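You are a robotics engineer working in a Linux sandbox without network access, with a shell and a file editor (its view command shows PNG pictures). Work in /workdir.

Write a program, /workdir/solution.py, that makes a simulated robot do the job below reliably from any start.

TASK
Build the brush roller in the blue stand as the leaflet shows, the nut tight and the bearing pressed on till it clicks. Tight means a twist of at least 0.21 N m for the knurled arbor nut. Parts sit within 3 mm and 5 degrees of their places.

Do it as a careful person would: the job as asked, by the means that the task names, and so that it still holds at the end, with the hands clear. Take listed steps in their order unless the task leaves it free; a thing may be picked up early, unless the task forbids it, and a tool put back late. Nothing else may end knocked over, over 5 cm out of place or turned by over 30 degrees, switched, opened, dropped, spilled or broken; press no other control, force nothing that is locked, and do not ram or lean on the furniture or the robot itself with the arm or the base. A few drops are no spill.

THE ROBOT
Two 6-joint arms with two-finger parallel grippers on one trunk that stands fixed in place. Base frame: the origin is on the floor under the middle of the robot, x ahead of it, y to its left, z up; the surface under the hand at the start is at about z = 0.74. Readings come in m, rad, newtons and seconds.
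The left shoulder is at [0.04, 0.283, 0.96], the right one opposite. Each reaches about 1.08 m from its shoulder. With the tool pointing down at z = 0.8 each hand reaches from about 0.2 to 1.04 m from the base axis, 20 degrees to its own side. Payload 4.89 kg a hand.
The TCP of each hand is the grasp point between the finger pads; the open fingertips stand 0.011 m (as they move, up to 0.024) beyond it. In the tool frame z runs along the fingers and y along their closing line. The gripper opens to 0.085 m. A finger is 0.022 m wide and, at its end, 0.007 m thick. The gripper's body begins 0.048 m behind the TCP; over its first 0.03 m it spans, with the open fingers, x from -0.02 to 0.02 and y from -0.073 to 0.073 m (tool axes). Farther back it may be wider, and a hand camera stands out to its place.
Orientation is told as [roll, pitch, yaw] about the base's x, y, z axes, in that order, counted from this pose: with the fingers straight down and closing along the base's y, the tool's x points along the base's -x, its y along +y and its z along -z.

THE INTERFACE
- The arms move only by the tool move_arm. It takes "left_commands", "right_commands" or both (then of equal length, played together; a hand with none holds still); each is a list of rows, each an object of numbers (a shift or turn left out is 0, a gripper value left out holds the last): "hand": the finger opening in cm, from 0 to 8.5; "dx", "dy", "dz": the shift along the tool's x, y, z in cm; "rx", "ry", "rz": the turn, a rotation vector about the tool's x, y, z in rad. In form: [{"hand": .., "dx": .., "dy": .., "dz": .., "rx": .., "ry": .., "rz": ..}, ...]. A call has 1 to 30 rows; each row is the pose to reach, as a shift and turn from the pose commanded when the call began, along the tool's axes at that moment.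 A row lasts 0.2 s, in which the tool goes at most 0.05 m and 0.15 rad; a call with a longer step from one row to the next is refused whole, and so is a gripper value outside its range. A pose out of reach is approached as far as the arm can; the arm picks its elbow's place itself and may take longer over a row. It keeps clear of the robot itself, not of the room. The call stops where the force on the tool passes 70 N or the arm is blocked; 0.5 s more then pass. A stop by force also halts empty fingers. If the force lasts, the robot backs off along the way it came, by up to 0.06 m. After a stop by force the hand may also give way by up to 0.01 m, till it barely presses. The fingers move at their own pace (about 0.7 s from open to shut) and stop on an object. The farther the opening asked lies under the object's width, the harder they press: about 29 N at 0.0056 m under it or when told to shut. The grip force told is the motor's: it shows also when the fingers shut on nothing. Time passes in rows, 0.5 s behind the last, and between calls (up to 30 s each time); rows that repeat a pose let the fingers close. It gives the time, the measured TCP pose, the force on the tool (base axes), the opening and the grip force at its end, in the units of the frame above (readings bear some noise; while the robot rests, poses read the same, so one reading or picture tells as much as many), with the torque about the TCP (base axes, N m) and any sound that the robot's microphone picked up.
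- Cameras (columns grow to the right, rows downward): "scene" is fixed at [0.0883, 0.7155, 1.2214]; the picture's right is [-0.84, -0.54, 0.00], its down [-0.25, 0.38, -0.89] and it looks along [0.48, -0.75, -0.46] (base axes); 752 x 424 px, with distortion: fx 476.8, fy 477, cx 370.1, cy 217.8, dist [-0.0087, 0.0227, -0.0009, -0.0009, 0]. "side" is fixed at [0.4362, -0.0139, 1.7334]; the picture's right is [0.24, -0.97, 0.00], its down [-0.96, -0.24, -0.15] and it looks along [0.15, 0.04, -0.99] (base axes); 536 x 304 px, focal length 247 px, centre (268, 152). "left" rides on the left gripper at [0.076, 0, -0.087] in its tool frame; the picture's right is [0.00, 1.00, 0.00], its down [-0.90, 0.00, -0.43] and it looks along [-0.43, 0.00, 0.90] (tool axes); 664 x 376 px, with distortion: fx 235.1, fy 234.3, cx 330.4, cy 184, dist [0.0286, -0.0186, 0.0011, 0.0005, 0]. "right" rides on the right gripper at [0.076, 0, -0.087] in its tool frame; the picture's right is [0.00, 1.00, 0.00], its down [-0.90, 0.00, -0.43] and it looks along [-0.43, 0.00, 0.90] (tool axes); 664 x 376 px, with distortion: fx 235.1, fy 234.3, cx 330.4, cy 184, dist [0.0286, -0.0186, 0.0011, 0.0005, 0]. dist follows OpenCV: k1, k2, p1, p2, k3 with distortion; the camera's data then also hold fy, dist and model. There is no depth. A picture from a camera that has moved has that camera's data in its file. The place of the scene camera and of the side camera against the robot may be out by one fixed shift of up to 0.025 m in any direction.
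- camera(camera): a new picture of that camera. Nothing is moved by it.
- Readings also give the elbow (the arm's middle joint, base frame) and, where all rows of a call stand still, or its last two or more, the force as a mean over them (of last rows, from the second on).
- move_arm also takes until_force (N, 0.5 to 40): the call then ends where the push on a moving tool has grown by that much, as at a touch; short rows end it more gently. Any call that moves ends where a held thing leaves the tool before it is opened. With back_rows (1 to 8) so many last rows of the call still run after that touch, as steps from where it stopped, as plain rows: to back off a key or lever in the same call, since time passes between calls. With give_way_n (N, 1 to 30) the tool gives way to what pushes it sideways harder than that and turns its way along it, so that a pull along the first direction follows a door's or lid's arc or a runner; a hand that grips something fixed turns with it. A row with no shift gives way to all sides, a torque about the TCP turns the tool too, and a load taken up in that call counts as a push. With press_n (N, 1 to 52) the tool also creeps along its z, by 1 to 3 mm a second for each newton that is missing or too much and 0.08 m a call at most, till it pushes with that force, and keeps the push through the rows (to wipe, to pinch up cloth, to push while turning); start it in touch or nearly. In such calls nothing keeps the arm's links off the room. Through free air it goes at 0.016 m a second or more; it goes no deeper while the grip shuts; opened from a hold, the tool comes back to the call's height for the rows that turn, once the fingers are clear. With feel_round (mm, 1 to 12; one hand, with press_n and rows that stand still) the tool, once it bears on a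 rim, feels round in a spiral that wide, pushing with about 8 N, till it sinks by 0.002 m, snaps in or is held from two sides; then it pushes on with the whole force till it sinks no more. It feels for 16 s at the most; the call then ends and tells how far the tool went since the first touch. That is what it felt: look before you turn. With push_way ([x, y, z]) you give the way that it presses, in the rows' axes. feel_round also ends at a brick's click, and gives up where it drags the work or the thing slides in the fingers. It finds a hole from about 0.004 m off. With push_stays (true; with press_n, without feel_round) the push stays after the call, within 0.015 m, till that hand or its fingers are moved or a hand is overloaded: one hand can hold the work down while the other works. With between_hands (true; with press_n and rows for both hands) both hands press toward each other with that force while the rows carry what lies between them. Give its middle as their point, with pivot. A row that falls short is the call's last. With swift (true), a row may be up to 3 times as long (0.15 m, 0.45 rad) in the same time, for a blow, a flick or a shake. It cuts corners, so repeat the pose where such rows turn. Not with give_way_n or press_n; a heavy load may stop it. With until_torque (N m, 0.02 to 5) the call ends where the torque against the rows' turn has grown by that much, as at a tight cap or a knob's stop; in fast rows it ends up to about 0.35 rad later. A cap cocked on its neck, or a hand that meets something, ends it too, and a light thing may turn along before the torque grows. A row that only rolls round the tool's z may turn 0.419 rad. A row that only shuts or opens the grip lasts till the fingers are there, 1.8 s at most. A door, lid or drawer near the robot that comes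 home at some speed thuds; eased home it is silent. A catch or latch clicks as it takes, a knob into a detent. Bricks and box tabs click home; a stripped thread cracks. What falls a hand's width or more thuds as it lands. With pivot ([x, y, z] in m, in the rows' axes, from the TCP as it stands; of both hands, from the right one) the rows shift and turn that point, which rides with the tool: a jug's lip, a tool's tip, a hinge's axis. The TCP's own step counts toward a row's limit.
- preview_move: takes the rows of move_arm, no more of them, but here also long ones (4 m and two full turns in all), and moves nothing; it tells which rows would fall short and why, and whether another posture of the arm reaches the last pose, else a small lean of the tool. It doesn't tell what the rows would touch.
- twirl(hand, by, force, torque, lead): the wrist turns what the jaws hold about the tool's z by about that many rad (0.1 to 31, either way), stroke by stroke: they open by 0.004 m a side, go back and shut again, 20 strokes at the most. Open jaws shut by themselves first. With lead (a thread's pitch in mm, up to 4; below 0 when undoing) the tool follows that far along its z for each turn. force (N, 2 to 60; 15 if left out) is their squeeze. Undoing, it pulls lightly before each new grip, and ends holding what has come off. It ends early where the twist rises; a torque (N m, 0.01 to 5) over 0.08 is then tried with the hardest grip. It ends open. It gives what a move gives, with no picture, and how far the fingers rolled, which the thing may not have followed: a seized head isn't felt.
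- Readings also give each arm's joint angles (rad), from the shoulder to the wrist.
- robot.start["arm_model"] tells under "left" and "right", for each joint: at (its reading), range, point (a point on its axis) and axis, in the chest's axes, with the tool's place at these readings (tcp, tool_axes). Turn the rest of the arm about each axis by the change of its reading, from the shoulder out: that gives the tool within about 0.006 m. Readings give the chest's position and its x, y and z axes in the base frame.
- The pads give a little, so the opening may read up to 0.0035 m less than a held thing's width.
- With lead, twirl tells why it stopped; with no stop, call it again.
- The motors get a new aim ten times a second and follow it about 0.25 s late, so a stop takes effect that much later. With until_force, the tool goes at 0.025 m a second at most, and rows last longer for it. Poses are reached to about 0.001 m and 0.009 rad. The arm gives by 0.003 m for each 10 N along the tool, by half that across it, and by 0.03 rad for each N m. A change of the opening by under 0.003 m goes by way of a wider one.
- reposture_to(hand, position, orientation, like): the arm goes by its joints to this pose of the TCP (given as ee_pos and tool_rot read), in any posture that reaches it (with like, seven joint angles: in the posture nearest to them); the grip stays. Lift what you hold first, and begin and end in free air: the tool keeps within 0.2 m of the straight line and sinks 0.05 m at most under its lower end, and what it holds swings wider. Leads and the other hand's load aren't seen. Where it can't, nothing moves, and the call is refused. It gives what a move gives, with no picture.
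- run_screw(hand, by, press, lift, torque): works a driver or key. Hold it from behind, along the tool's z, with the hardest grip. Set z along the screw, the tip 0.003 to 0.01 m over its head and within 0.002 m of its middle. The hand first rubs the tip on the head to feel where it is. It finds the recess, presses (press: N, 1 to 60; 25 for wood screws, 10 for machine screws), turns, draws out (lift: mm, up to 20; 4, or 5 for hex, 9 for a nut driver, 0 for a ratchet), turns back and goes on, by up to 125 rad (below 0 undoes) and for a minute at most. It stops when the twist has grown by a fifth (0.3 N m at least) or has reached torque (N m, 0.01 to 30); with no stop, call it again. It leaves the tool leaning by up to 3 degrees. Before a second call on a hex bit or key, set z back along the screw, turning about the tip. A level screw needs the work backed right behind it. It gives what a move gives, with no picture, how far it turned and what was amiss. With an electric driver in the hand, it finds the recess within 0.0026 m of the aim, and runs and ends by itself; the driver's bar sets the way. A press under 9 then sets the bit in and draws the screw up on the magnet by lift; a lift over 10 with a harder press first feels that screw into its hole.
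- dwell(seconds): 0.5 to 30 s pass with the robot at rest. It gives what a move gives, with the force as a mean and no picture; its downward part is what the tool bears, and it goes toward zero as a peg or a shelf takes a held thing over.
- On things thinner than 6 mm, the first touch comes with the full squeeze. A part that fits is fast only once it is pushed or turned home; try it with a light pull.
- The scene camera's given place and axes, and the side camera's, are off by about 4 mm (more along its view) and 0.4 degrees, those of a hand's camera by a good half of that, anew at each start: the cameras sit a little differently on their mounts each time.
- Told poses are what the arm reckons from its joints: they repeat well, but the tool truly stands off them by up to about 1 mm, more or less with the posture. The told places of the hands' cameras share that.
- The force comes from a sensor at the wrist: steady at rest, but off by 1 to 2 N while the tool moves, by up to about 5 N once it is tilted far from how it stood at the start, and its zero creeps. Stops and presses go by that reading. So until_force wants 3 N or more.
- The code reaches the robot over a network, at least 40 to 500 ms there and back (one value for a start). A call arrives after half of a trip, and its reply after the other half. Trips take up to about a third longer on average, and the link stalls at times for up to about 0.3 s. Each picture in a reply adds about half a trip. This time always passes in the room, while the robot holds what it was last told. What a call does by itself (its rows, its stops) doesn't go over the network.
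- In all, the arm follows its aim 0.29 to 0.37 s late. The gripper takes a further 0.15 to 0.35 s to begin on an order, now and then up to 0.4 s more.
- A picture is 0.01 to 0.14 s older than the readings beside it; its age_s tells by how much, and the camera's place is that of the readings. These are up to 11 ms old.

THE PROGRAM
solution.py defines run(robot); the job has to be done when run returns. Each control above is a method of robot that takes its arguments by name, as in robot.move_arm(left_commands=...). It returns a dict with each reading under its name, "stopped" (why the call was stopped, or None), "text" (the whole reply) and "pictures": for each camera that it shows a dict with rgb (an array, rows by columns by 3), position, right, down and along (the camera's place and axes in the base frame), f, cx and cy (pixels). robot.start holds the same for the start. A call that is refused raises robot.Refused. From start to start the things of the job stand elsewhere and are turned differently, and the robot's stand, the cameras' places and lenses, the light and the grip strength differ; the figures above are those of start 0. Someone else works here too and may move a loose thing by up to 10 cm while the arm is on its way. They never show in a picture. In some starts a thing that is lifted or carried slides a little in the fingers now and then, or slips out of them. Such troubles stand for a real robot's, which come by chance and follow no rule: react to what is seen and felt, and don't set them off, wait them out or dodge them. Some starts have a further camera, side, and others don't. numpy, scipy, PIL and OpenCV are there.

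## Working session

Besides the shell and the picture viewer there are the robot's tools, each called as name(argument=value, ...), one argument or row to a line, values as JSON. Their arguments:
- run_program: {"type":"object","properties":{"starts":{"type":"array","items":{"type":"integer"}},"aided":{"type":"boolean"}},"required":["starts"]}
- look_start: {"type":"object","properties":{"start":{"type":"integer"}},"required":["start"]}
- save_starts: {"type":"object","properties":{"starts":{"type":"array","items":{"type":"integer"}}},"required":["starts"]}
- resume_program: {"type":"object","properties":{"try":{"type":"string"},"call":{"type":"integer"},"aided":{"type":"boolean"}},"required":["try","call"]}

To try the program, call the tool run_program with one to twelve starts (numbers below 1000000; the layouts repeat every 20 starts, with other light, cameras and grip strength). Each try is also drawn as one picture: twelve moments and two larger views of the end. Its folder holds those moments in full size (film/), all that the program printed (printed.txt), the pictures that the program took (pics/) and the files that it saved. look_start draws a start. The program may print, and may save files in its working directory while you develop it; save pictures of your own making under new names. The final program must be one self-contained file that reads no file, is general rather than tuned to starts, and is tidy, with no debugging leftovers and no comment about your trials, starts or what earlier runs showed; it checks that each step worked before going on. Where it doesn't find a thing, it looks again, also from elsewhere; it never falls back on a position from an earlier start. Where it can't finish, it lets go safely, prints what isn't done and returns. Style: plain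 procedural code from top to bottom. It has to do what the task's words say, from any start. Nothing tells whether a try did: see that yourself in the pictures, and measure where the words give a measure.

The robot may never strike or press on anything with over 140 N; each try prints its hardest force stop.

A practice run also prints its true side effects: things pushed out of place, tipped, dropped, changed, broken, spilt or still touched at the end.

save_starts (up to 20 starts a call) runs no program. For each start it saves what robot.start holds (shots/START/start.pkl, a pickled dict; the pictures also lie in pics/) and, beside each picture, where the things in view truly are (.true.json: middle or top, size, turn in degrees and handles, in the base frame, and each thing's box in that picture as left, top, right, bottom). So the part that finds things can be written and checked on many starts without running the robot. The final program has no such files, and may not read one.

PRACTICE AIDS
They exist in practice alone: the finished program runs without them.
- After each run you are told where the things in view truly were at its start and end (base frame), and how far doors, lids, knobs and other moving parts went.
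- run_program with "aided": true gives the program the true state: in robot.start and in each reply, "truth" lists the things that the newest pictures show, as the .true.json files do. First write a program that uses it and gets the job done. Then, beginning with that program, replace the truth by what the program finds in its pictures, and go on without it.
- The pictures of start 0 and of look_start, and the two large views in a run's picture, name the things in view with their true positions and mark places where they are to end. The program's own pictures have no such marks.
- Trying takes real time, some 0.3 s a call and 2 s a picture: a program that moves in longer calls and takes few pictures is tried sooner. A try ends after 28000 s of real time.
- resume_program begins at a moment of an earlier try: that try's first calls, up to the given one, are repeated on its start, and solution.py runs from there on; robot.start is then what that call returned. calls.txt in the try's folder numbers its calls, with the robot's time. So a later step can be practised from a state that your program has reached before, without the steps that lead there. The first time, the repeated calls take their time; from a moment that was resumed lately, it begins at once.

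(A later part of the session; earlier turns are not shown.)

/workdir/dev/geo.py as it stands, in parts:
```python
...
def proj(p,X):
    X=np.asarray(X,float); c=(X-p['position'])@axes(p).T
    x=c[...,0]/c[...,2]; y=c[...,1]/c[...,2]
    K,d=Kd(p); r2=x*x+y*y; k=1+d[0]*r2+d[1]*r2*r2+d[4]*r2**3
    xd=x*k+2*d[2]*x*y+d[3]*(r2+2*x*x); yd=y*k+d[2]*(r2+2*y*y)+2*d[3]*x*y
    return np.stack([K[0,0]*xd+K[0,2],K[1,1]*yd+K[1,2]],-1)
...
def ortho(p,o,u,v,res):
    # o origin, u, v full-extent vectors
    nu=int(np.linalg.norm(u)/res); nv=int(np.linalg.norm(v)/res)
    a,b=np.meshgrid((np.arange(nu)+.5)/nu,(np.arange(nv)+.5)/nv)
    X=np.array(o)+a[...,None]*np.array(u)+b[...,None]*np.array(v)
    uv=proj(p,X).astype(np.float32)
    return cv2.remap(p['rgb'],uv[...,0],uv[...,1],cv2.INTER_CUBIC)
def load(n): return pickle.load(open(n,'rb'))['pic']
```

```bash
cd /workdir && ls -la . dev runs | head -100 && cat dev/v0.py
```

```text
.:
total 36
drwxr-xr-x  7 agent agent 4096 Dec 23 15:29 .
drwxr-xr-x 22 root  root  4096 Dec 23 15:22 ..
drwxr-xr-x  2 agent agent 4096 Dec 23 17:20 dev
drwxr-xr-x  2 agent agent 4096 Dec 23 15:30 pics
drwxr-xr-x 17 agent agent 4096 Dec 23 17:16 runs
drwxr-xr-x 42 agent agent 4096 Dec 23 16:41 shots
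-rw-r--r--  1 agent agent 4542 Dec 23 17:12 solution.py
drwxr-xr-x  3 agent agent 4096 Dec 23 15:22 start0

dev:
total 40
drwxr-xr-x 2 agent agent 4096 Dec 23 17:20 .
drwxr-xr-x 7 agent agent 4096 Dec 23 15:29 ..
-rw-r--r-- 1 agent agent 2737 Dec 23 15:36 base.py
-rw-r--r-- 1 agent agent 1212 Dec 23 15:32 geo.py
-rw-r--r-- 1 agent agent  706 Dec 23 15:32 mont.py
-rw-r--r-- 1 agent agent 1429 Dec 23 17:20 mounts.pkl
-rw-r--r-- 1 agent agent 2509 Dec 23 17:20 t_cal.py
-rw-r--r-- 1 agent agent 2248 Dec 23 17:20 t_dims.py
-rw-r--r-- 1 agent agent 5338 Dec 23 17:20 v0.py

runs:
total 68
drwxr-xr-x 17 agent agent 4096 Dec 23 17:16 .
drwxr-xr-x  7 agent agent 4096 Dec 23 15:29 ..
drwxr-xr-x  3 agent agent 4096 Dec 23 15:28 002_start1
drwxr-xr-x  4 agent agent 4096 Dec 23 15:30 003_start6
drwxr-xr-x  4 agent agent 4096 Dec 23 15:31 004_start6
drwxr-xr-x  4 agent agent 4096 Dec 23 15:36 005_start6
drwxr-xr-x  4 agent agent 4096 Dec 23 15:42 006_start6
drwxr-xr-x  4 agent agent 4096 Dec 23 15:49 007_start6
drwxr-xr-x  4 agent agent 4096 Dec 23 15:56 008_start6
drwxr-xr-x  4 agent agent 4096 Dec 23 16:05 009_start6
drwxr-xr-x  4 agent agent 4096 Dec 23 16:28 010_start6
drwxr-xr-x  4 agent agent 4096 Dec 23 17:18 012_start13
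drwxr-xr-x  4 agent agent 4096 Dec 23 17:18 012_start22
drwxr-xr-x  4 agent agent 4096 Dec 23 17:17 012_start32
drwxr-xr-x  4 agent agent 4096 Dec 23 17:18 012_start39
drwxr-xr-x  4 agent agent 4096 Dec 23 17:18 012_start7
drwxr-xr-x  4 agent agent 4096 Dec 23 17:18 012_start9
import cv2
import numpy as np
from scipy.optimize import least_squares
from scipy.spatial.transform import Rotation

DOWN = np.diag([-1.0, 1.0, -1.0])
UP = np.array([0.0, 0.0, 1.0])
TABLE = 0.74
PLATE = (0.050, 0.060, 0.012)
BLOCK = (0.025, 0.025, 0.050)
SOCKET = (0.0083, 0.0083, 0.050)
SHAPES = {
    'flange': dict(radius=0.021, height=0.0107, circles=(0.0207, 0.0088), wall=True),
    'spacer': dict(radius=0.014, height=0.0107, circles=(0.0137, 0.0085), wall=True),
    'brush': dict(radius=0.0275, height=0.021, circles=(0.016, 0.0085), wall=False),
    'nut': dict(radius=0.0165, height=0.014, circles=(0.0163, 0.0087), wall=True),
    'bearing': dict(radius=0.016, height=0.010, circles=(0.0158, 0.0135, 0.009, 0.0062), wall=False),
}

def turned(roll=0.0, pitch=0.0, yaw=0.0):
    return Rotation.from_euler('xyz', [roll, pitch, yaw]).as_matrix()

def remount(view, mount):
    axes = Rotation.from_rotvec(mount[3:]).as_matrix() @ view['told axes']
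    return dict(view, axes=axes, eye=view['told eye'] + mount[:3] @ view['told axes'])

def make_view(picture, mount=np.zeros(6)):
    rgb = cv2.GaussianBlur(picture['rgb'].astype(np.float32), (0, 0), 0.6)
    view = {'rgb': rgb, 'told eye': np.array(picture['position'], float),
            'told axes': np.array([picture['right'], picture['down'], picture['along']], float),
            'across': cv2.Scharr(rgb, cv2.CV_32F, 1, 0) / 32, 'downward': cv2.Scharr(rgb, cv2.CV_32F, 0, 1) / 32,
            'focal': np.array([picture['f'], picture.get('fy', picture['f'])]),
            'centre': np.array([picture['cx'], picture['cy']]), 'dist': picture.get('dist', np.zeros(5))}
    return remount(view, mount)

def project(view, points):
    local = (points - view['eye']) @ view['axes'].T
    depth = np.maximum(local[..., 2], 1e-3)
    x, y = local[..., 0] / depth, local[..., 1] / depth
    k1, k2, p1, p2, k3 = view['dist']
    r2 = np.minimum(x * x + y * y, 3.0)
    gain = 1 + r2 * (k1 + r2 * (k2 + r2 * k3))
    bent = np.stack([x * gain + 2 * p1 * x * y + p2 * (r2 + 2 * x * x), y * gain + 2 * p2 * x * y + p1 * (r2 + 2 * y * y)], -1)
    return bent * view['focal'] + view['centre']

def sample(image, pixels):
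    flat = np.clip(pixels, -9, 9999).reshape(-1, 2).astype(np.float32)
    padded = np.pad(flat, ((0, -len(flat) % 1024), (0, 0))).reshape(-1, 1024, 2)
    values = cv2.remap(image, padded, None, cv2.INTER_LINEAR)
    return values.reshape(-1, 3)[:len(flat)].reshape(*pixels.shape[:-1], 3)

def edge_points(view, lines):
    pixels = project(view, lines)
    step = np.diff(pixels, axis=-2)
    normal = step[..., ::-1] * [1, -1] / (np.linalg.norm(step, axis=-1, keepdims=True) + 1e-9)
    return (pixels[..., 1:, :] + pixels[..., :-1, :]) / 2, normal

def contrast(view, middle, normal):
    change = sample(view['across'], middle) * normal[..., :1] + sample(view['downward'], middle) * normal[..., 1:]
    return np.linalg.norm(change.mean(-2), axis=-1)

def arc(radius, z, middle=0.0, span=2 * np.pi, pieces=12):
    angle = middle + span * ((np.arange(pieces)[:, None] + np.linspace(0, 1, 5)) / pieces - 0.5)
    return np.stack([radius * np.cos(angle), radius * np.sin(angle), np.full_like(angle, z)], -1)

def straight(a, b, pieces):
    share = (np.arange(pieces)[:, None] + np.linspace(0, 1, 5)) / pieces
    return np.array(a) + share[..., None] * (np.array(b) - np.array(a))

def ring_outline(shape, eye):
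    bearing = np.arctan2(eye[1], eye[0])
    lines = [arc(radius, 0.0, bearing) for radius in shape['circles']]
    if shape['wall'] and np.hypot(eye[0], eye[1]) > 2 * shape['radius']:
        lines.append(arc(shape['circles'][0], -shape['height'] + 0.0004, bearing, 2.0, 4))
    return np.concatenate(lines)

def stand_outline(eye):
    lines = []
    for (hx, hy, top), foot, pieces in ((PLATE, 0.0, 8), (BLOCK, None, 5), (SOCKET, None, 2)):
        corners = np.array([[hx, hy], [-hx, hy], [-hx, -hy], [hx, -hy]])
        for a, b in zip(corners, np.roll(corners, 1, 0)):
            facing = (eye[:2] - (a + b) / 2) @ (a + b) > 0
            z = foot if facing and foot is not None else top
            side = straight([*(a + 0.05 * (b - a)), z], [*(b + 0.05 * (a - b)), z], pieces)
            if foot is not None:
                sight = side[:, 2, None] + np.linspace(0, 1, 80)[:, None] * (eye - side[:, 2, None])
                side = side[~(np.abs(sight) < np.add(BLOCK, 0.004)).all(-1).any(-1)]
            lines.append(side)
    return np.concatenate(lines)

def fit(view, outline, place, frame, reach, step, rounds=3):
    lines = outline(frame.T @ (view['eye'] - place))
    reach, step, best = np.array(reach, float), np.array(step, float), np.zeros(6)
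    for _ in range(rounds):
        spans = [np.arange(-round(r / s), round(r / s) + 1) * s if r else [0.0] for r, s in zip(reach, step)]
        trials = best + np.stack(np.meshgrid(*spans, indexing='ij'), -1).reshape(-1, 6)
        frames = frame @ Rotation.from_rotvec(trials[:, 3:]).as_matrix()
        places = place + trials[:, :3] @ frame.T
        points = (lines.reshape(-1, 3) @ frames.transpose(0, 2, 1) + places[:, None]).reshape(-1, *lines.shape)
        scores = np.sqrt(contrast(view, *edge_points(view, points))).mean(-1)
        k = scores.argmax()
        best, reach, step = trials[k], step * (reach > 0), step / 3
    return places[k], frames[k], scores[k]
```

```bash
cd /workdir && cat dev/base.py dev/geo.py dev/mont.py dev/t_cal.py dev/t_dims.py
```

```text
import numpy as np, cv2, pickle
from scipy.spatial.transform import Rotation as Rot
R0 = np.diag([-1.0, 1.0, -1.0])
def rot(roll=0, pitch=0, yaw=0):
    return Rot.from_euler('xyz', [roll, pitch, yaw]).as_matrix() @ R0
S = {}
def init(robot):
    S['robot'] = robot; S['last'] = robot.start
    for h in ('left', 'right'):
        sync(h)
def sync(h):
    r = S['last']
    S[h] = (np.array(r[h + '_ee_pos']), rot(*r[h + '_tool_rot']))
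def go(h, p=None, R=None, hand=None, step=0.04, hold=0, **kw):
    p0, Ra = S[h]
    p = p0 if p is None else np.array(p, float); R = Ra if R is None else R
    d = Ra.T @ (p - p0); w = Rot.from_matrix(Ra.T @ R).as_rotvec()
    n = max(1, int(np.ceil(max(np.linalg.norm(d) / step, np.linalg.norm(w) / 0.14))))
    if n + hold > 30:
        go(h, (p0 + p) / 2, Ra @ Rot.from_rotvec(w / 2).as_matrix(), hand, step, **kw)
        return go(h, p, R, hand, step, hold, **kw)
    rows = []
    for i in list(range(1, n + 1)) + [n] * hold:
        a = d * i / n * 100; b = w * i / n
        row = dict(dx=a[0], dy=a[1], dz=a[2], rx=b[0], ry=b[1], rz=b[2])
        if hand is not None: row['hand'] = hand * 100
        rows.append({k: float(v) for k, v in row.items()})
    r = S['robot'].move_arm(**{h + '_commands': rows}, **kw)
    S['last'] = r; S[h] = (p, R)
    if r['stopped'] or kw: sync(h)
    return r
def show(r, h, tag=''):
    print(tag, 't', r['time'], 'pos', r[h + '_ee_pos'], 'rot', r[h + '_tool_rot'], 'F', r[h + '_contact_force'], 'T', r[h + '_ft_torque'], 'w', r[h + '_gripper_width'], r[h + '_gripper_force'], 'stop', r['stopped'])
def snap(cam, name):
    r = S['robot'].camera(camera=cam)
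    p = r['pictures'][cam]
    cv2.imwrite(name + '.png', p['rgb'][:, :, ::-1])
    pickle.dump(dict(pic=p, read={k: v for k, v in S['last'].items() if k != 'pictures'}, truth=r.get('truth')), open(name + '.pkl', 'wb'))
    return r
CAM = np.array([0.076, 0, -0.087])
def cam_at(h, c, R, **kw):
    return go(h, np.array(c) - R @ CAM, R, **kw)
def tip(w): return 0.011 + np.sqrt(0.0573**2 - (0.037 - (0.085 - w) / 2)**2) - 0.0437
def said(r):
    for l in r['text'].split('\n'):
        if not l.startswith(('left', 'right', 'chest', 'time', 'truth')): print('   >>', l[:300])
def truth(name=None):
    r = S['robot'].camera(camera='scene')
    for t in r['truth']:
        if name is None or name in t['name']: print('   ', t)
def exact(h, p, R=None, **kw):
    R = S[h][1] if R is None else R
    r = go(h, p, R, **kw)
    sync(h)
    if np.linalg.norm(S[h][0] - p) > 0.0005:
        r = go(h, p, R)
    return r
def find(name, skip=None):
    r = S['robot'].camera(camera='side')
    c = [t for t in r['truth'] if t['name'] == name and t['centre'][2] < 0.77]
    return np.array(c[0]['centre'])
import numpy as np, cv2, pickle
def axes(p): return np.array([p['right'],p['down'],p['along']],float)
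def Kd(p): return np.array([[p['f'],0,p['cx']],[0,p.get('fy',p['f']),p['cy']],[0,0,1]],float), np.array(p.get('dist',np.zeros(5)),float)
def proj(p,X):
    X=np.asarray(X,float); c=(X-p['position'])@axes(p).T
    x=c[...,0]/c[...,2]; y=c[...,1]/c[...,2]
    K,d=Kd(p); r2=x*x+y*y; k=1+d[0]*r2+d[1]*r2*r2+d[4]*r2**3
    xd=x*k+2*d[2]*x*y+d[3]*(r2+2*x*x); yd=y*k+d[2]*(r2+2*y*y)+2*d[3]*x*y
    return np.stack([K[0,0]*xd+K[0,2],K[1,1]*yd+K[1,2]],-1)
def ray(p,uv):
    K,d=Kd(p); n=cv2.undistortPoints(np.array(uv,float).reshape(-1,1,2),K,d).reshape(-1,2)
    return np.c_[n,np.ones(len(n))]@axes(p)
def onz(p,uv,z):
    r=ray(p,uv); return p['position']+r*((z-p['position'][2])/r[:,2])[:,None]
def ortho(p,o,u,v,res):
    # o origin, u, v full-extent vectors
    nu=int(np.linalg.norm(u)/res); nv=int(np.linalg.norm(v)/res)
    a,b=np.meshgrid((np.arange(nu)+.5)/nu,(np.arange(nv)+.5)/nv)
    X=np.array(o)+a[...,None]*np.array(u)+b[...,None]*np.array(v)
    uv=proj(p,X).astype(np.float32)
    return cv2.remap(p['rgb'],uv[...,0],uv[...,1],cv2.INTER_CUBIC)
def load(n): return pickle.load(open(n,'rb'))['pic']
import sys,cv2,numpy as np
# usage: mont.py out scale cols flip files...
out,sc,cols,flip=sys.argv[1],float(sys.argv[2]),int(sys.argv[3]),int(sys.argv[4])
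ims=[]
for n in sys.argv[5:]:
    im=cv2.imread(n)
    if flip: im=im[::-1,::-1]
    im=cv2.resize(im,None,fx=sc,fy=sc,interpolation=cv2.INTER_CUBIC if sc>=1 else cv2.INTER_AREA)
    cv2.putText(im,'/'.join(n.split('/')[-2:]),(4,16),0,0.5,(0,255,255),1)
    ims.append(im)
h=max(i.shape[0] for i in ims); w=max(i.shape[1] for i in ims)
ims=[cv2.copyMakeBorder(i,0,h-i.shape[0],0,w-i.shape[1],0) for i in ims]
while len(ims)%cols: ims.append(np.zeros_like(ims[0]))
cv2.imwrite(out,np.vstack([np.hstack(ims[i:i+cols]) for i in range(0,len(ims),cols)]))
import sys,pickle,time; sys.path.insert(0,'dev')
import v0
from v0 import *
np.set_printoptions(precision=2,suppress=True,linewidth=160)
def calibrate(views, place, frame, dims=False):
    poses=[fit(v,stand_outline,place,frame,[.006,.006,0,0,0,.03],[.001,.001,1,1,1,.015],2)[:2] for v in views]
    yaw0=np.arctan2(frame[1,0],frame[0,0])
    x=np.r_[np.zeros(6),place[:2],yaw0]
    prior=np.array([.0025]*3+[.004]*3)
    for reach in (3.0,2.0,1.5):
        seen=[]
        for v,(p,R) in zip(views,poses):
            v=remount(v,x[:6]); lines=stand_outline(R.T@(v['eye']-p))
            mid,n=edge_points(v,p+lines@R.T)
            sh=np.linspace(-reach,reach,41)
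            c=contrast(v,mid+sh[:,None,None,None]*n,n)
            k=c.argmax(0); ok=(k>0)&(k<40)&(c.max(0)>1.5)
            seen.append((v,lines[ok],(mid.mean(1)+sh[k,None]*n.mean(1))[ok],n.mean(1)[ok]))
        def miss(x):
            out=[x[:6]/prior*0.5]
            for v,l,t,n in seen:
                out.append(((project(remount(v,x[:6]),np.r_[x[6:8],place[2]]+l[:,2]@turned(yaw=x[8]).T)-t)*n).sum(1))
            return np.concatenate(out)
        r=least_squares(miss,x,loss='cauchy',f_scale=0.5,x_scale=0.001); x=r.x
        poses=[(np.r_[x[6:8],place[2]],turned(yaw=x[8]))]*len(views)
    if dims:
        res=r.fun[6:]; L=np.concatenate([s[1][:,2] for s in seen])
        m=np.abs(L[:,:2]).max(1)
        for nm,sel in (('plate top x',(abs(abs(L[:,0])-PLATE[0])<1e-6)&(L[:,2]>0.005)),('plate top y',(abs(abs(L[:,1])-PLATE[1])<1e-6)&(L[:,2]>0.005)),('foot',L[:,2]<0.005),('block',(m<0.026)&(m>.02)),('socket',m<.01)):
            print('    ',nm,sel.sum(),np.round(np.median(res[sel]),2),np.round(res[sel].std(),2),end=';')
        print()
    return x,np.median(np.abs(r.fun[6:]))
if __name__=='__main__':
  out={}
  for s in (9,13,22,32,39,7):
    d=f'runs/012_start{s}/'
    T=pickle.load(open(d+'arb_0.pkl','rb'))['truth']
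    arb=np.array([t for t in T if t['name']=='arbor'][0]['centre']); st=np.r_[arb[:2]+[-.07,-.16],0.74]
    for h in ('left','right'):
        V=[make_view(pickle.load(open(d+f'cal_{h}_{i}.pkl','rb'))['pic']) for i in range(4)]
        t=time.time(); x,m=calibrate(V,st+[.002,-.002,0],np.eye(3),True)
        print(s,h,x[:6]*1000,'err',(x[6:8]-st[:2])*1000,np.degrees(x[8]).round(2),round(m,2),round(time.time()-t,2))
        x2,m=calibrate(V[1:3],st+[.002,-.002,0],np.eye(3)); print('      low',x2[:6]*1000,'err',(x2[6:8]-st[:2])*1000)
        out[s,h]=x
  pickle.dump(out,open('dev/mounts.pkl','wb'))
import sys,pickle,time; sys.path.insert(0,'dev')
import v0
from v0 import *
np.set_printoptions(precision=2,suppress=True,linewidth=160)
sets=[]
for s in (9,13,22,32,39,7):
    d=f'runs/012_start{s}/'
    T=pickle.load(open(d+'arb_0.pkl','rb'))['truth']
    arb=np.array([t for t in T if t['name']=='arbor'][0]['centre']); st=np.r_[arb[:2]+[-.07,-.16],0.74]
    for h in ('left','right'):
        sets.append(([make_view(pickle.load(open(d+f'cal_{h}_{i}.pkl','rb'))['pic']) for i in range(4)],st))
dims=np.array([.05,.06,.012,.026,.026,.05,.0083,0,0])
X=np.array([np.r_[np.zeros(6),st[:2],0] for V,st in sets])
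prior=np.array([.002]*3+[.004]*3)
first=True
for it in range(4):
    v0.PLATE=tuple(dims[:3]); v0.BLOCK=tuple(dims[3:6]); v0.SOCKET=(dims[6],dims[6],dims[5]); d0=dims.copy()
    seen=[]
    for (V,st),x in zip(sets,X):
        ss=[]
        for v in V:
            v=remount(v,x[:6]); p=np.r_[x[6:8],0.74]; R=turned(yaw=x[8])
            if it==0: p,R,_=fit(v,stand_outline,p,R,[.006,.006,.004,0,0,0],[.001,.001,.002,1,1,1],2)
            lines=stand_outline(R.T@(v['eye']-p)); mid,n=edge_points(v,p+lines@R.T+0); mid=mid+dims[7:9]
            sh=np.linspace(-2,2,41); c=contrast(v,mid+sh[:,None,None,None]*n,n); k=c.argmax(0); ok=(k>0)&(k<40)&(c.max(0)>1.5)
            L=lines[ok,2]; m=np.abs(L[:,:2]).max(1); cls=np.where(m>0.04,0,np.where(m>0.015,1,2))
            ss.append((v,L,cls,(mid.mean(1)+sh[k,None]*n.mean(1))[ok],n.mean(1)[ok]))
        seen.append(ss)
    def miss(z,raw=False):
        dm=z[:9]; sc=np.array([dm[:3]/d0[:3],dm[3:6]/d0[3:6],[dm[6]/d0[6],dm[6]/d0[6],dm[5]/d0[5]]]); out=[]
        out.append([(dm[5]-0.05)*1e4])
        for ss,x in zip(seen,z[9:].reshape(-1,9)):
            out.append(x[:6]/prior*0.6)
            for v,L,cls,t,n in ss:
                r=((project(remount(v,x[:6]),np.r_[x[6:8],0.74]+(L*sc[cls])@turned(yaw=x[8]).T)+dm[7:9]-t)*n).sum(1)
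                out.append(r/(1+(r/0.5)**2)**0.25)
        return np.concatenate(out)
    r=least_squares(miss,np.r_[dims,X.ravel()],x_scale='jac',max_nfev=12); dims=r.x[:9]; X=r.x[9:].reshape(-1,9)
    print(dims[:7]*1000,dims[7:],np.median(np.abs(r.fun)))
for x,(V,st) in zip(X,sets): print(x[:6]*1000,(x[6:8]-st[:2])*1000,np.degrees(x[8]).round(2))
```

```bash
cd /workdir && cat solution.py && ls runs/012_start7 && python3 dev/mont.py /tmp/m.png 1 2 0 runs/012_start7/sv_left_74.png runs/012_start7/sv_right_74.png runs/012_start7/sv_left_48.png runs/012_start7/sv_right_48.png runs/012_start7/arb_0.png runs/012_start7/cal_left_0.png; cat start0/pics/000_left.true.json 2>/dev/null | head -30; cat shots/7/pics/000_scene.true.json | head -c 3000
```

```text
import numpy as np, cv2, pickle
from scipy.spatial.transform import Rotation as Rot
R0 = np.diag([-1.0, 1.0, -1.0])
def rot(roll=0, pitch=0, yaw=0):
    return Rot.from_euler('xyz', [roll, pitch, yaw]).as_matrix() @ R0
S = {}
def init(robot):
    S['robot'] = robot; S['last'] = robot.start
    for h in ('left', 'right'):
        sync(h)
def sync(h):
    r = S['last']
    S[h] = (np.array(r[h + '_ee_pos']), rot(*r[h + '_tool_rot']))
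def go(h, p=None, R=None, hand=None, step=0.04, hold=0, **kw):
    p0, Ra = S[h]
    p = p0 if p is None else np.array(p, float); R = Ra if R is None else R
    d = Ra.T @ (p - p0); w = Rot.from_matrix(Ra.T @ R).as_rotvec()
    n = max(1, int(np.ceil(max(np.linalg.norm(d) / step, np.linalg.norm(w) / 0.14))))
    if n + hold > 30:
        go(h, (p0 + p) / 2, Ra @ Rot.from_rotvec(w / 2).as_matrix(), hand, step, **kw)
        return go(h, p, R, hand, step, hold, **kw)
    rows = []
    for i in list(range(1, n + 1)) + [n] * hold:
        a = d * i / n * 100; b = w * i / n
        row = dict(dx=a[0], dy=a[1], dz=a[2], rx=b[0], ry=b[1], rz=b[2])
        if hand is not None: row['hand'] = hand * 100
        rows.append({k: float(v) for k, v in row.items()})
    r = S['robot'].move_arm(**{h + '_commands': rows}, **kw)
    S['last'] = r; S[h] = (p, R)
    if r['stopped'] or kw: sync(h)
    return r
def show(r, h, tag=''):
    print(tag, 't', r['time'], 'pos', r[h + '_ee_pos'], 'rot', r[h + '_tool_rot'], 'F', r[h + '_contact_force'], 'T', r[h + '_ft_torque'], 'w', r[h + '_gripper_width'], r[h + '_gripper_force'], 'stop', r['stopped'])
def snap(cam, name):
    r = S['robot'].camera(camera=cam)
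    p = r['pictures'][cam]
    cv2.imwrite(name + '.png', p['rgb'][:, :, ::-1])
    pickle.dump(dict(pic=p, read={k: v for k, v in S['last'].items() if k != 'pictures'}, truth=r.get('truth')), open(name + '.pkl', 'wb'))
    return r
CAM = np.array([0.076, 0, -0.087])
def cam_at(h, c, R, **kw):
    return go(h, np.array(c) - R @ CAM, R, **kw)
def tip(w): return 0.011 + np.sqrt(0.0573**2 - (0.037 - (0.085 - w) / 2)**2) - 0.0437
def said(r):
    for l in r['text'].split('\n'):
        if not l.startswith(('left', 'right', 'chest', 'time', 'truth')): print('   >>', l[:300])
def truth(name=None):
    r = S['robot'].camera(camera='scene')
    for t in r['truth']:
        if name is None or name in t['name']: print('   ', t)
def exact(h, p, R=None, **kw):
    R = S[h][1] if R is None else R
    r = go(h, p, R, **kw)
    sync(h)
    if np.linalg.norm(S[h][0] - p) > 0.0005:
        r = go(h, p, R)
    return r
def find(name, skip=None):
    r = S['robot'].camera(camera='side')
    c = [t for t in r['truth'] if t['name'] == name and t['centre'][2] < 0.77]
    return np.array(c[0]['centre'])
def turn(h, a):
    while abs(a) > 1e-6:
        b = float(np.clip(a, -2.8, 2.8)); a -= b
        n = int(np.ceil(abs(b) / 0.4))
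        S['last'] = S['robot'].move_arm(**{h + '_commands': [dict(rz=-b * i / n) for i in range(1, n + 1)]})
        S[h] = (S[h][0], Rot.from_rotvec([0, 0, b]).as_matrix() @ S[h][1])
def run(robot):
    init(robot)
    T = robot.start['truth']
    arb = np.array([t for t in T if t['name'] == 'arbor'][0]['centre'])
    st = arb + [-0.07, -0.16, 0]
    side = dict(left=0.3, right=-0.2)
    for x in (0.74, 0.48):
        for h in ('left', 'right'):
            go(h, [x, side[h], 1.06], rot(), step=0.05); r = snap(h, 'sv_%s_%d' % (h, x * 100))
    print(r.keys())
    park = dict(left=[0.45, 0.5, 1.06], right=[0.45, -0.4, 1.06])
    go('right', park['right'], step=0.05)
    for h, s in (('left', 1), ('right', -1)):
        if h == 'left':
            go(h, [arb[0], arb[1], 0.98], step=0.05); snap(h, 'arb_0')
        go(h, [st[0], st[1], 0.98], step=0.05); snap(h, 'cal_%s_0' % h)
        go(h, [st[0], st[1], 0.83], step=0.05); snap(h, 'cal_%s_1' % h)
        turn(h, -s * 2.6); snap(h, 'cal_%s_2' % h)
        go(h, [st[0], st[1], 0.98], step=0.05); snap(h, 'cal_%s_3' % h)
        turn(h, s * 2.6); sync(h)
        for k, t in enumerate(T):
            if t['name'] in (('arbor flange', 'spacer ring') if h == 'left' else ('knurled arbor nut', 'ball bearing', 'steel wheel brush')):
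                c = np.array(t['centre'])
                if min(np.linalg.norm((c - arb)[:2]), np.linalg.norm((c - [0.07, 0, 0] - arb)[:2])) < 0.12: continue
                go(h, [c[0], c[1], 0.98], rot(), step=0.05)
                go(h, [c[0], c[1], 0.83], step=0.05); snap(h, 'part_%d' % k)
                go(h, [c[0], c[1], 0.98], step=0.05)
        go(h, park[h], step=0.05)
arb_0.pkl
arb_0.png
cal_left_0.pkl
cal_left_0.png
cal_left_1.pkl
cal_left_1.png
cal_left_2.pkl
cal_left_2.png
cal_left_3.pkl
cal_left_3.png
cal_right_0.pkl
cal_right_0.png
cal_right_1.pkl
cal_right_1.png
cal_right_2.pkl
cal_right_2.png
cal_right_3.pkl
cal_right_3.png
calls.txt
film
film.png
part_1.pkl
part_1.png
part_2.pkl
part_2.png
part_3.pkl
part_3.png
part_8.pkl
part_8.png
part_9.pkl
part_9.png
pics
printed.txt
solution.py
sv_left_48.pkl
sv_left_48.png
sv_left_74.pkl
sv_left_74.png
sv_right_48.pkl
sv_right_48.png
sv_right_74.pkl
sv_right_74.png
{"time_s": 0.0, "things": [{"name": "arbor", "centre": [0.72, 0.26, 0.839], "size": [0.028, 0.028, 0.182], "yaw": -78.0, "tilt": 0, "foot_top_z": [0.748, 0.93], "box": [235, 193, 256, 306]}, {"name": "arbor flange", "centre": [0.61, 0.384, 0.745], "size": [0.042, 0.042, 0.011], "yaw": 100.0, "tilt": 0, "foot_top_z": [0.74, 0.751], "box": [198, 373, 239, 401]}, {"name": "steel wheel brush", "centre": [0.728, 0.092, 0.75], "size": [0.055, 0.055, 0.021], "yaw": 52.0, "tilt": 0, "foot_top_z": [0.74, 0.761], "box": [310, 278, 337, 299]}, {"name": "spacer ring", "centre": [0.73, 0.434, 0.745], "size": [0.028, 0.028, 0.011], "yaw": -63.0, "tilt": 0, "foot_top_z": [0.74, 0.751], "box": [107, 360, 134, 380]}, {"name": "brass wheel brush", "centre": [0.822, 0.005, 0.75], "size": [0.055, 0.055, 0.021], "yaw": 18.0, "tilt": 0, "foot_top_z": [0.74, 0.761], "box":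 [309, 257, 339, 275]}, {"name": "spacer ring", "centre": [0.823, 0.292, 0.745], "size": [0.028, 0.028, 0.011], "yaw": 35.0, "tilt": 0, "foot_top_z": [0.74, 0.751], "box": [173, 307, 194, 322]}, {"name": "nylon wheel brush", "centre": [0.592, -0.069, 0.75], "size": [0.055, 0.055, 0.021], "yaw": -70.0, "tilt": 0, "foot_top_z": [0.74, 0.761], "box": [437, 271, 471, 292]}, {"name": "arbor flange", "centre": [0.826, 0.206, 0.745], "size": [0.042, 0.042, 0.011], "yaw": 119.0, "tilt": 0, "foot_top_z": [0.74, 0.751], "box": [217, 290, 239, 306]}, {"name": "knurled arbor nut", "centre": [0.69, -0.143, 0.747], "size": [0.033, 0.033, 0.014], "yaw": 53.0, "tilt": 0, "foot_top_z": [0.74, 0.754], "box": [421, 256, 439, 268]}, {"name": "ball bearing", "centre": [0.663, -0.285, 0.745], "size": [0.032, 0.032, 0.01], "yaw": 27.0, "tilt": 0, "foot_top_z": [0.74, 0.75], "box": [473, 245, 489, 254]}]}
```

View /tmp/m.png

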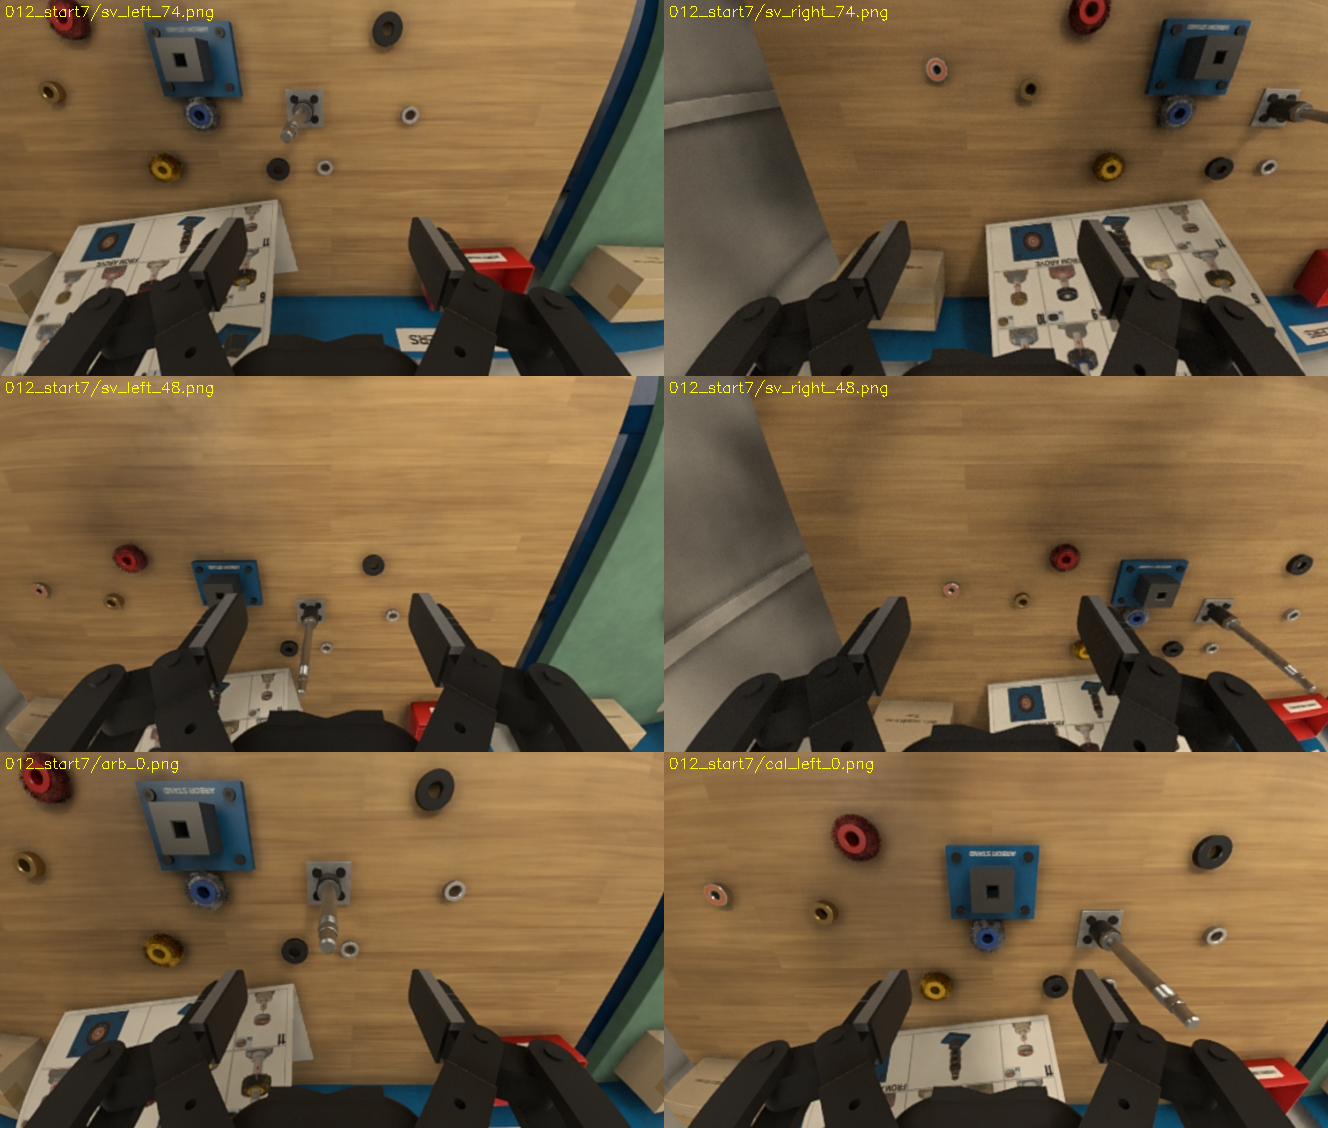

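```bash
cd /workdir && cat > dev/t_crops.py <<'E'
import sys,pickle,json,glob; sys.path.insert(0,'dev')
from geo import *
orders=set()
rows={}
for s in range(40):
    st=pickle.load(open(f'shots/{s}/start.pkl','rb'))
    T=json.load(open(f'shots/{s}/pics/000_scene.true.json'))['things']
    orders.add(tuple(t['name'] for t in T))
    for h in ('left','right'):
        p=st['pictures'][h]
        for t in T[1:]:
            c=np.array(t['centre']); c[2]=t['foot_top_z'][1]
            u=proj(p,c)
            if 20<u[0]<644 and 20<u[1]<200:
                rows.setdefault(t['name'],[]).append(ortho(p,c+[-.04,-.04,0],[0,.08,0],[.08,0,0],.0013))
for o in orders: print(o)
out=[]
for k,v in rows.items():
    print(k,len(v))
    idx=np.linspace(0,len(v)-1,44).astype(int)
    out.append(np.hstack([v[i] for i in idx[:22]])); out.append(np.hstack([v[i] for i in idx[22:]]))
cv2.imwrite('/tmp/m.png',np.vstack(out)[:,:,::-1])
E
python3 dev/t_crops.py
```

```text
('arbor', 'arbor flange', 'steel wheel brush', 'spacer ring', 'brass wheel brush', 'spacer ring', 'nylon wheel brush', 'arbor flange', 'knurled arbor nut', 'ball bearing', 'leaflet')
('arbor', 'arbor flange', 'steel wheel brush', 'spacer ring', 'brass wheel brush', 'spacer ring', 'nylon wheel brush', 'arbor flange', 'knurled arbor nut', 'ball bearing')
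arbor flange 77
steel wheel brush 41
spacer ring 76
nylon wheel brush 51
knurled arbor nut 41
ball bearing 61
brass wheel brush 46
```

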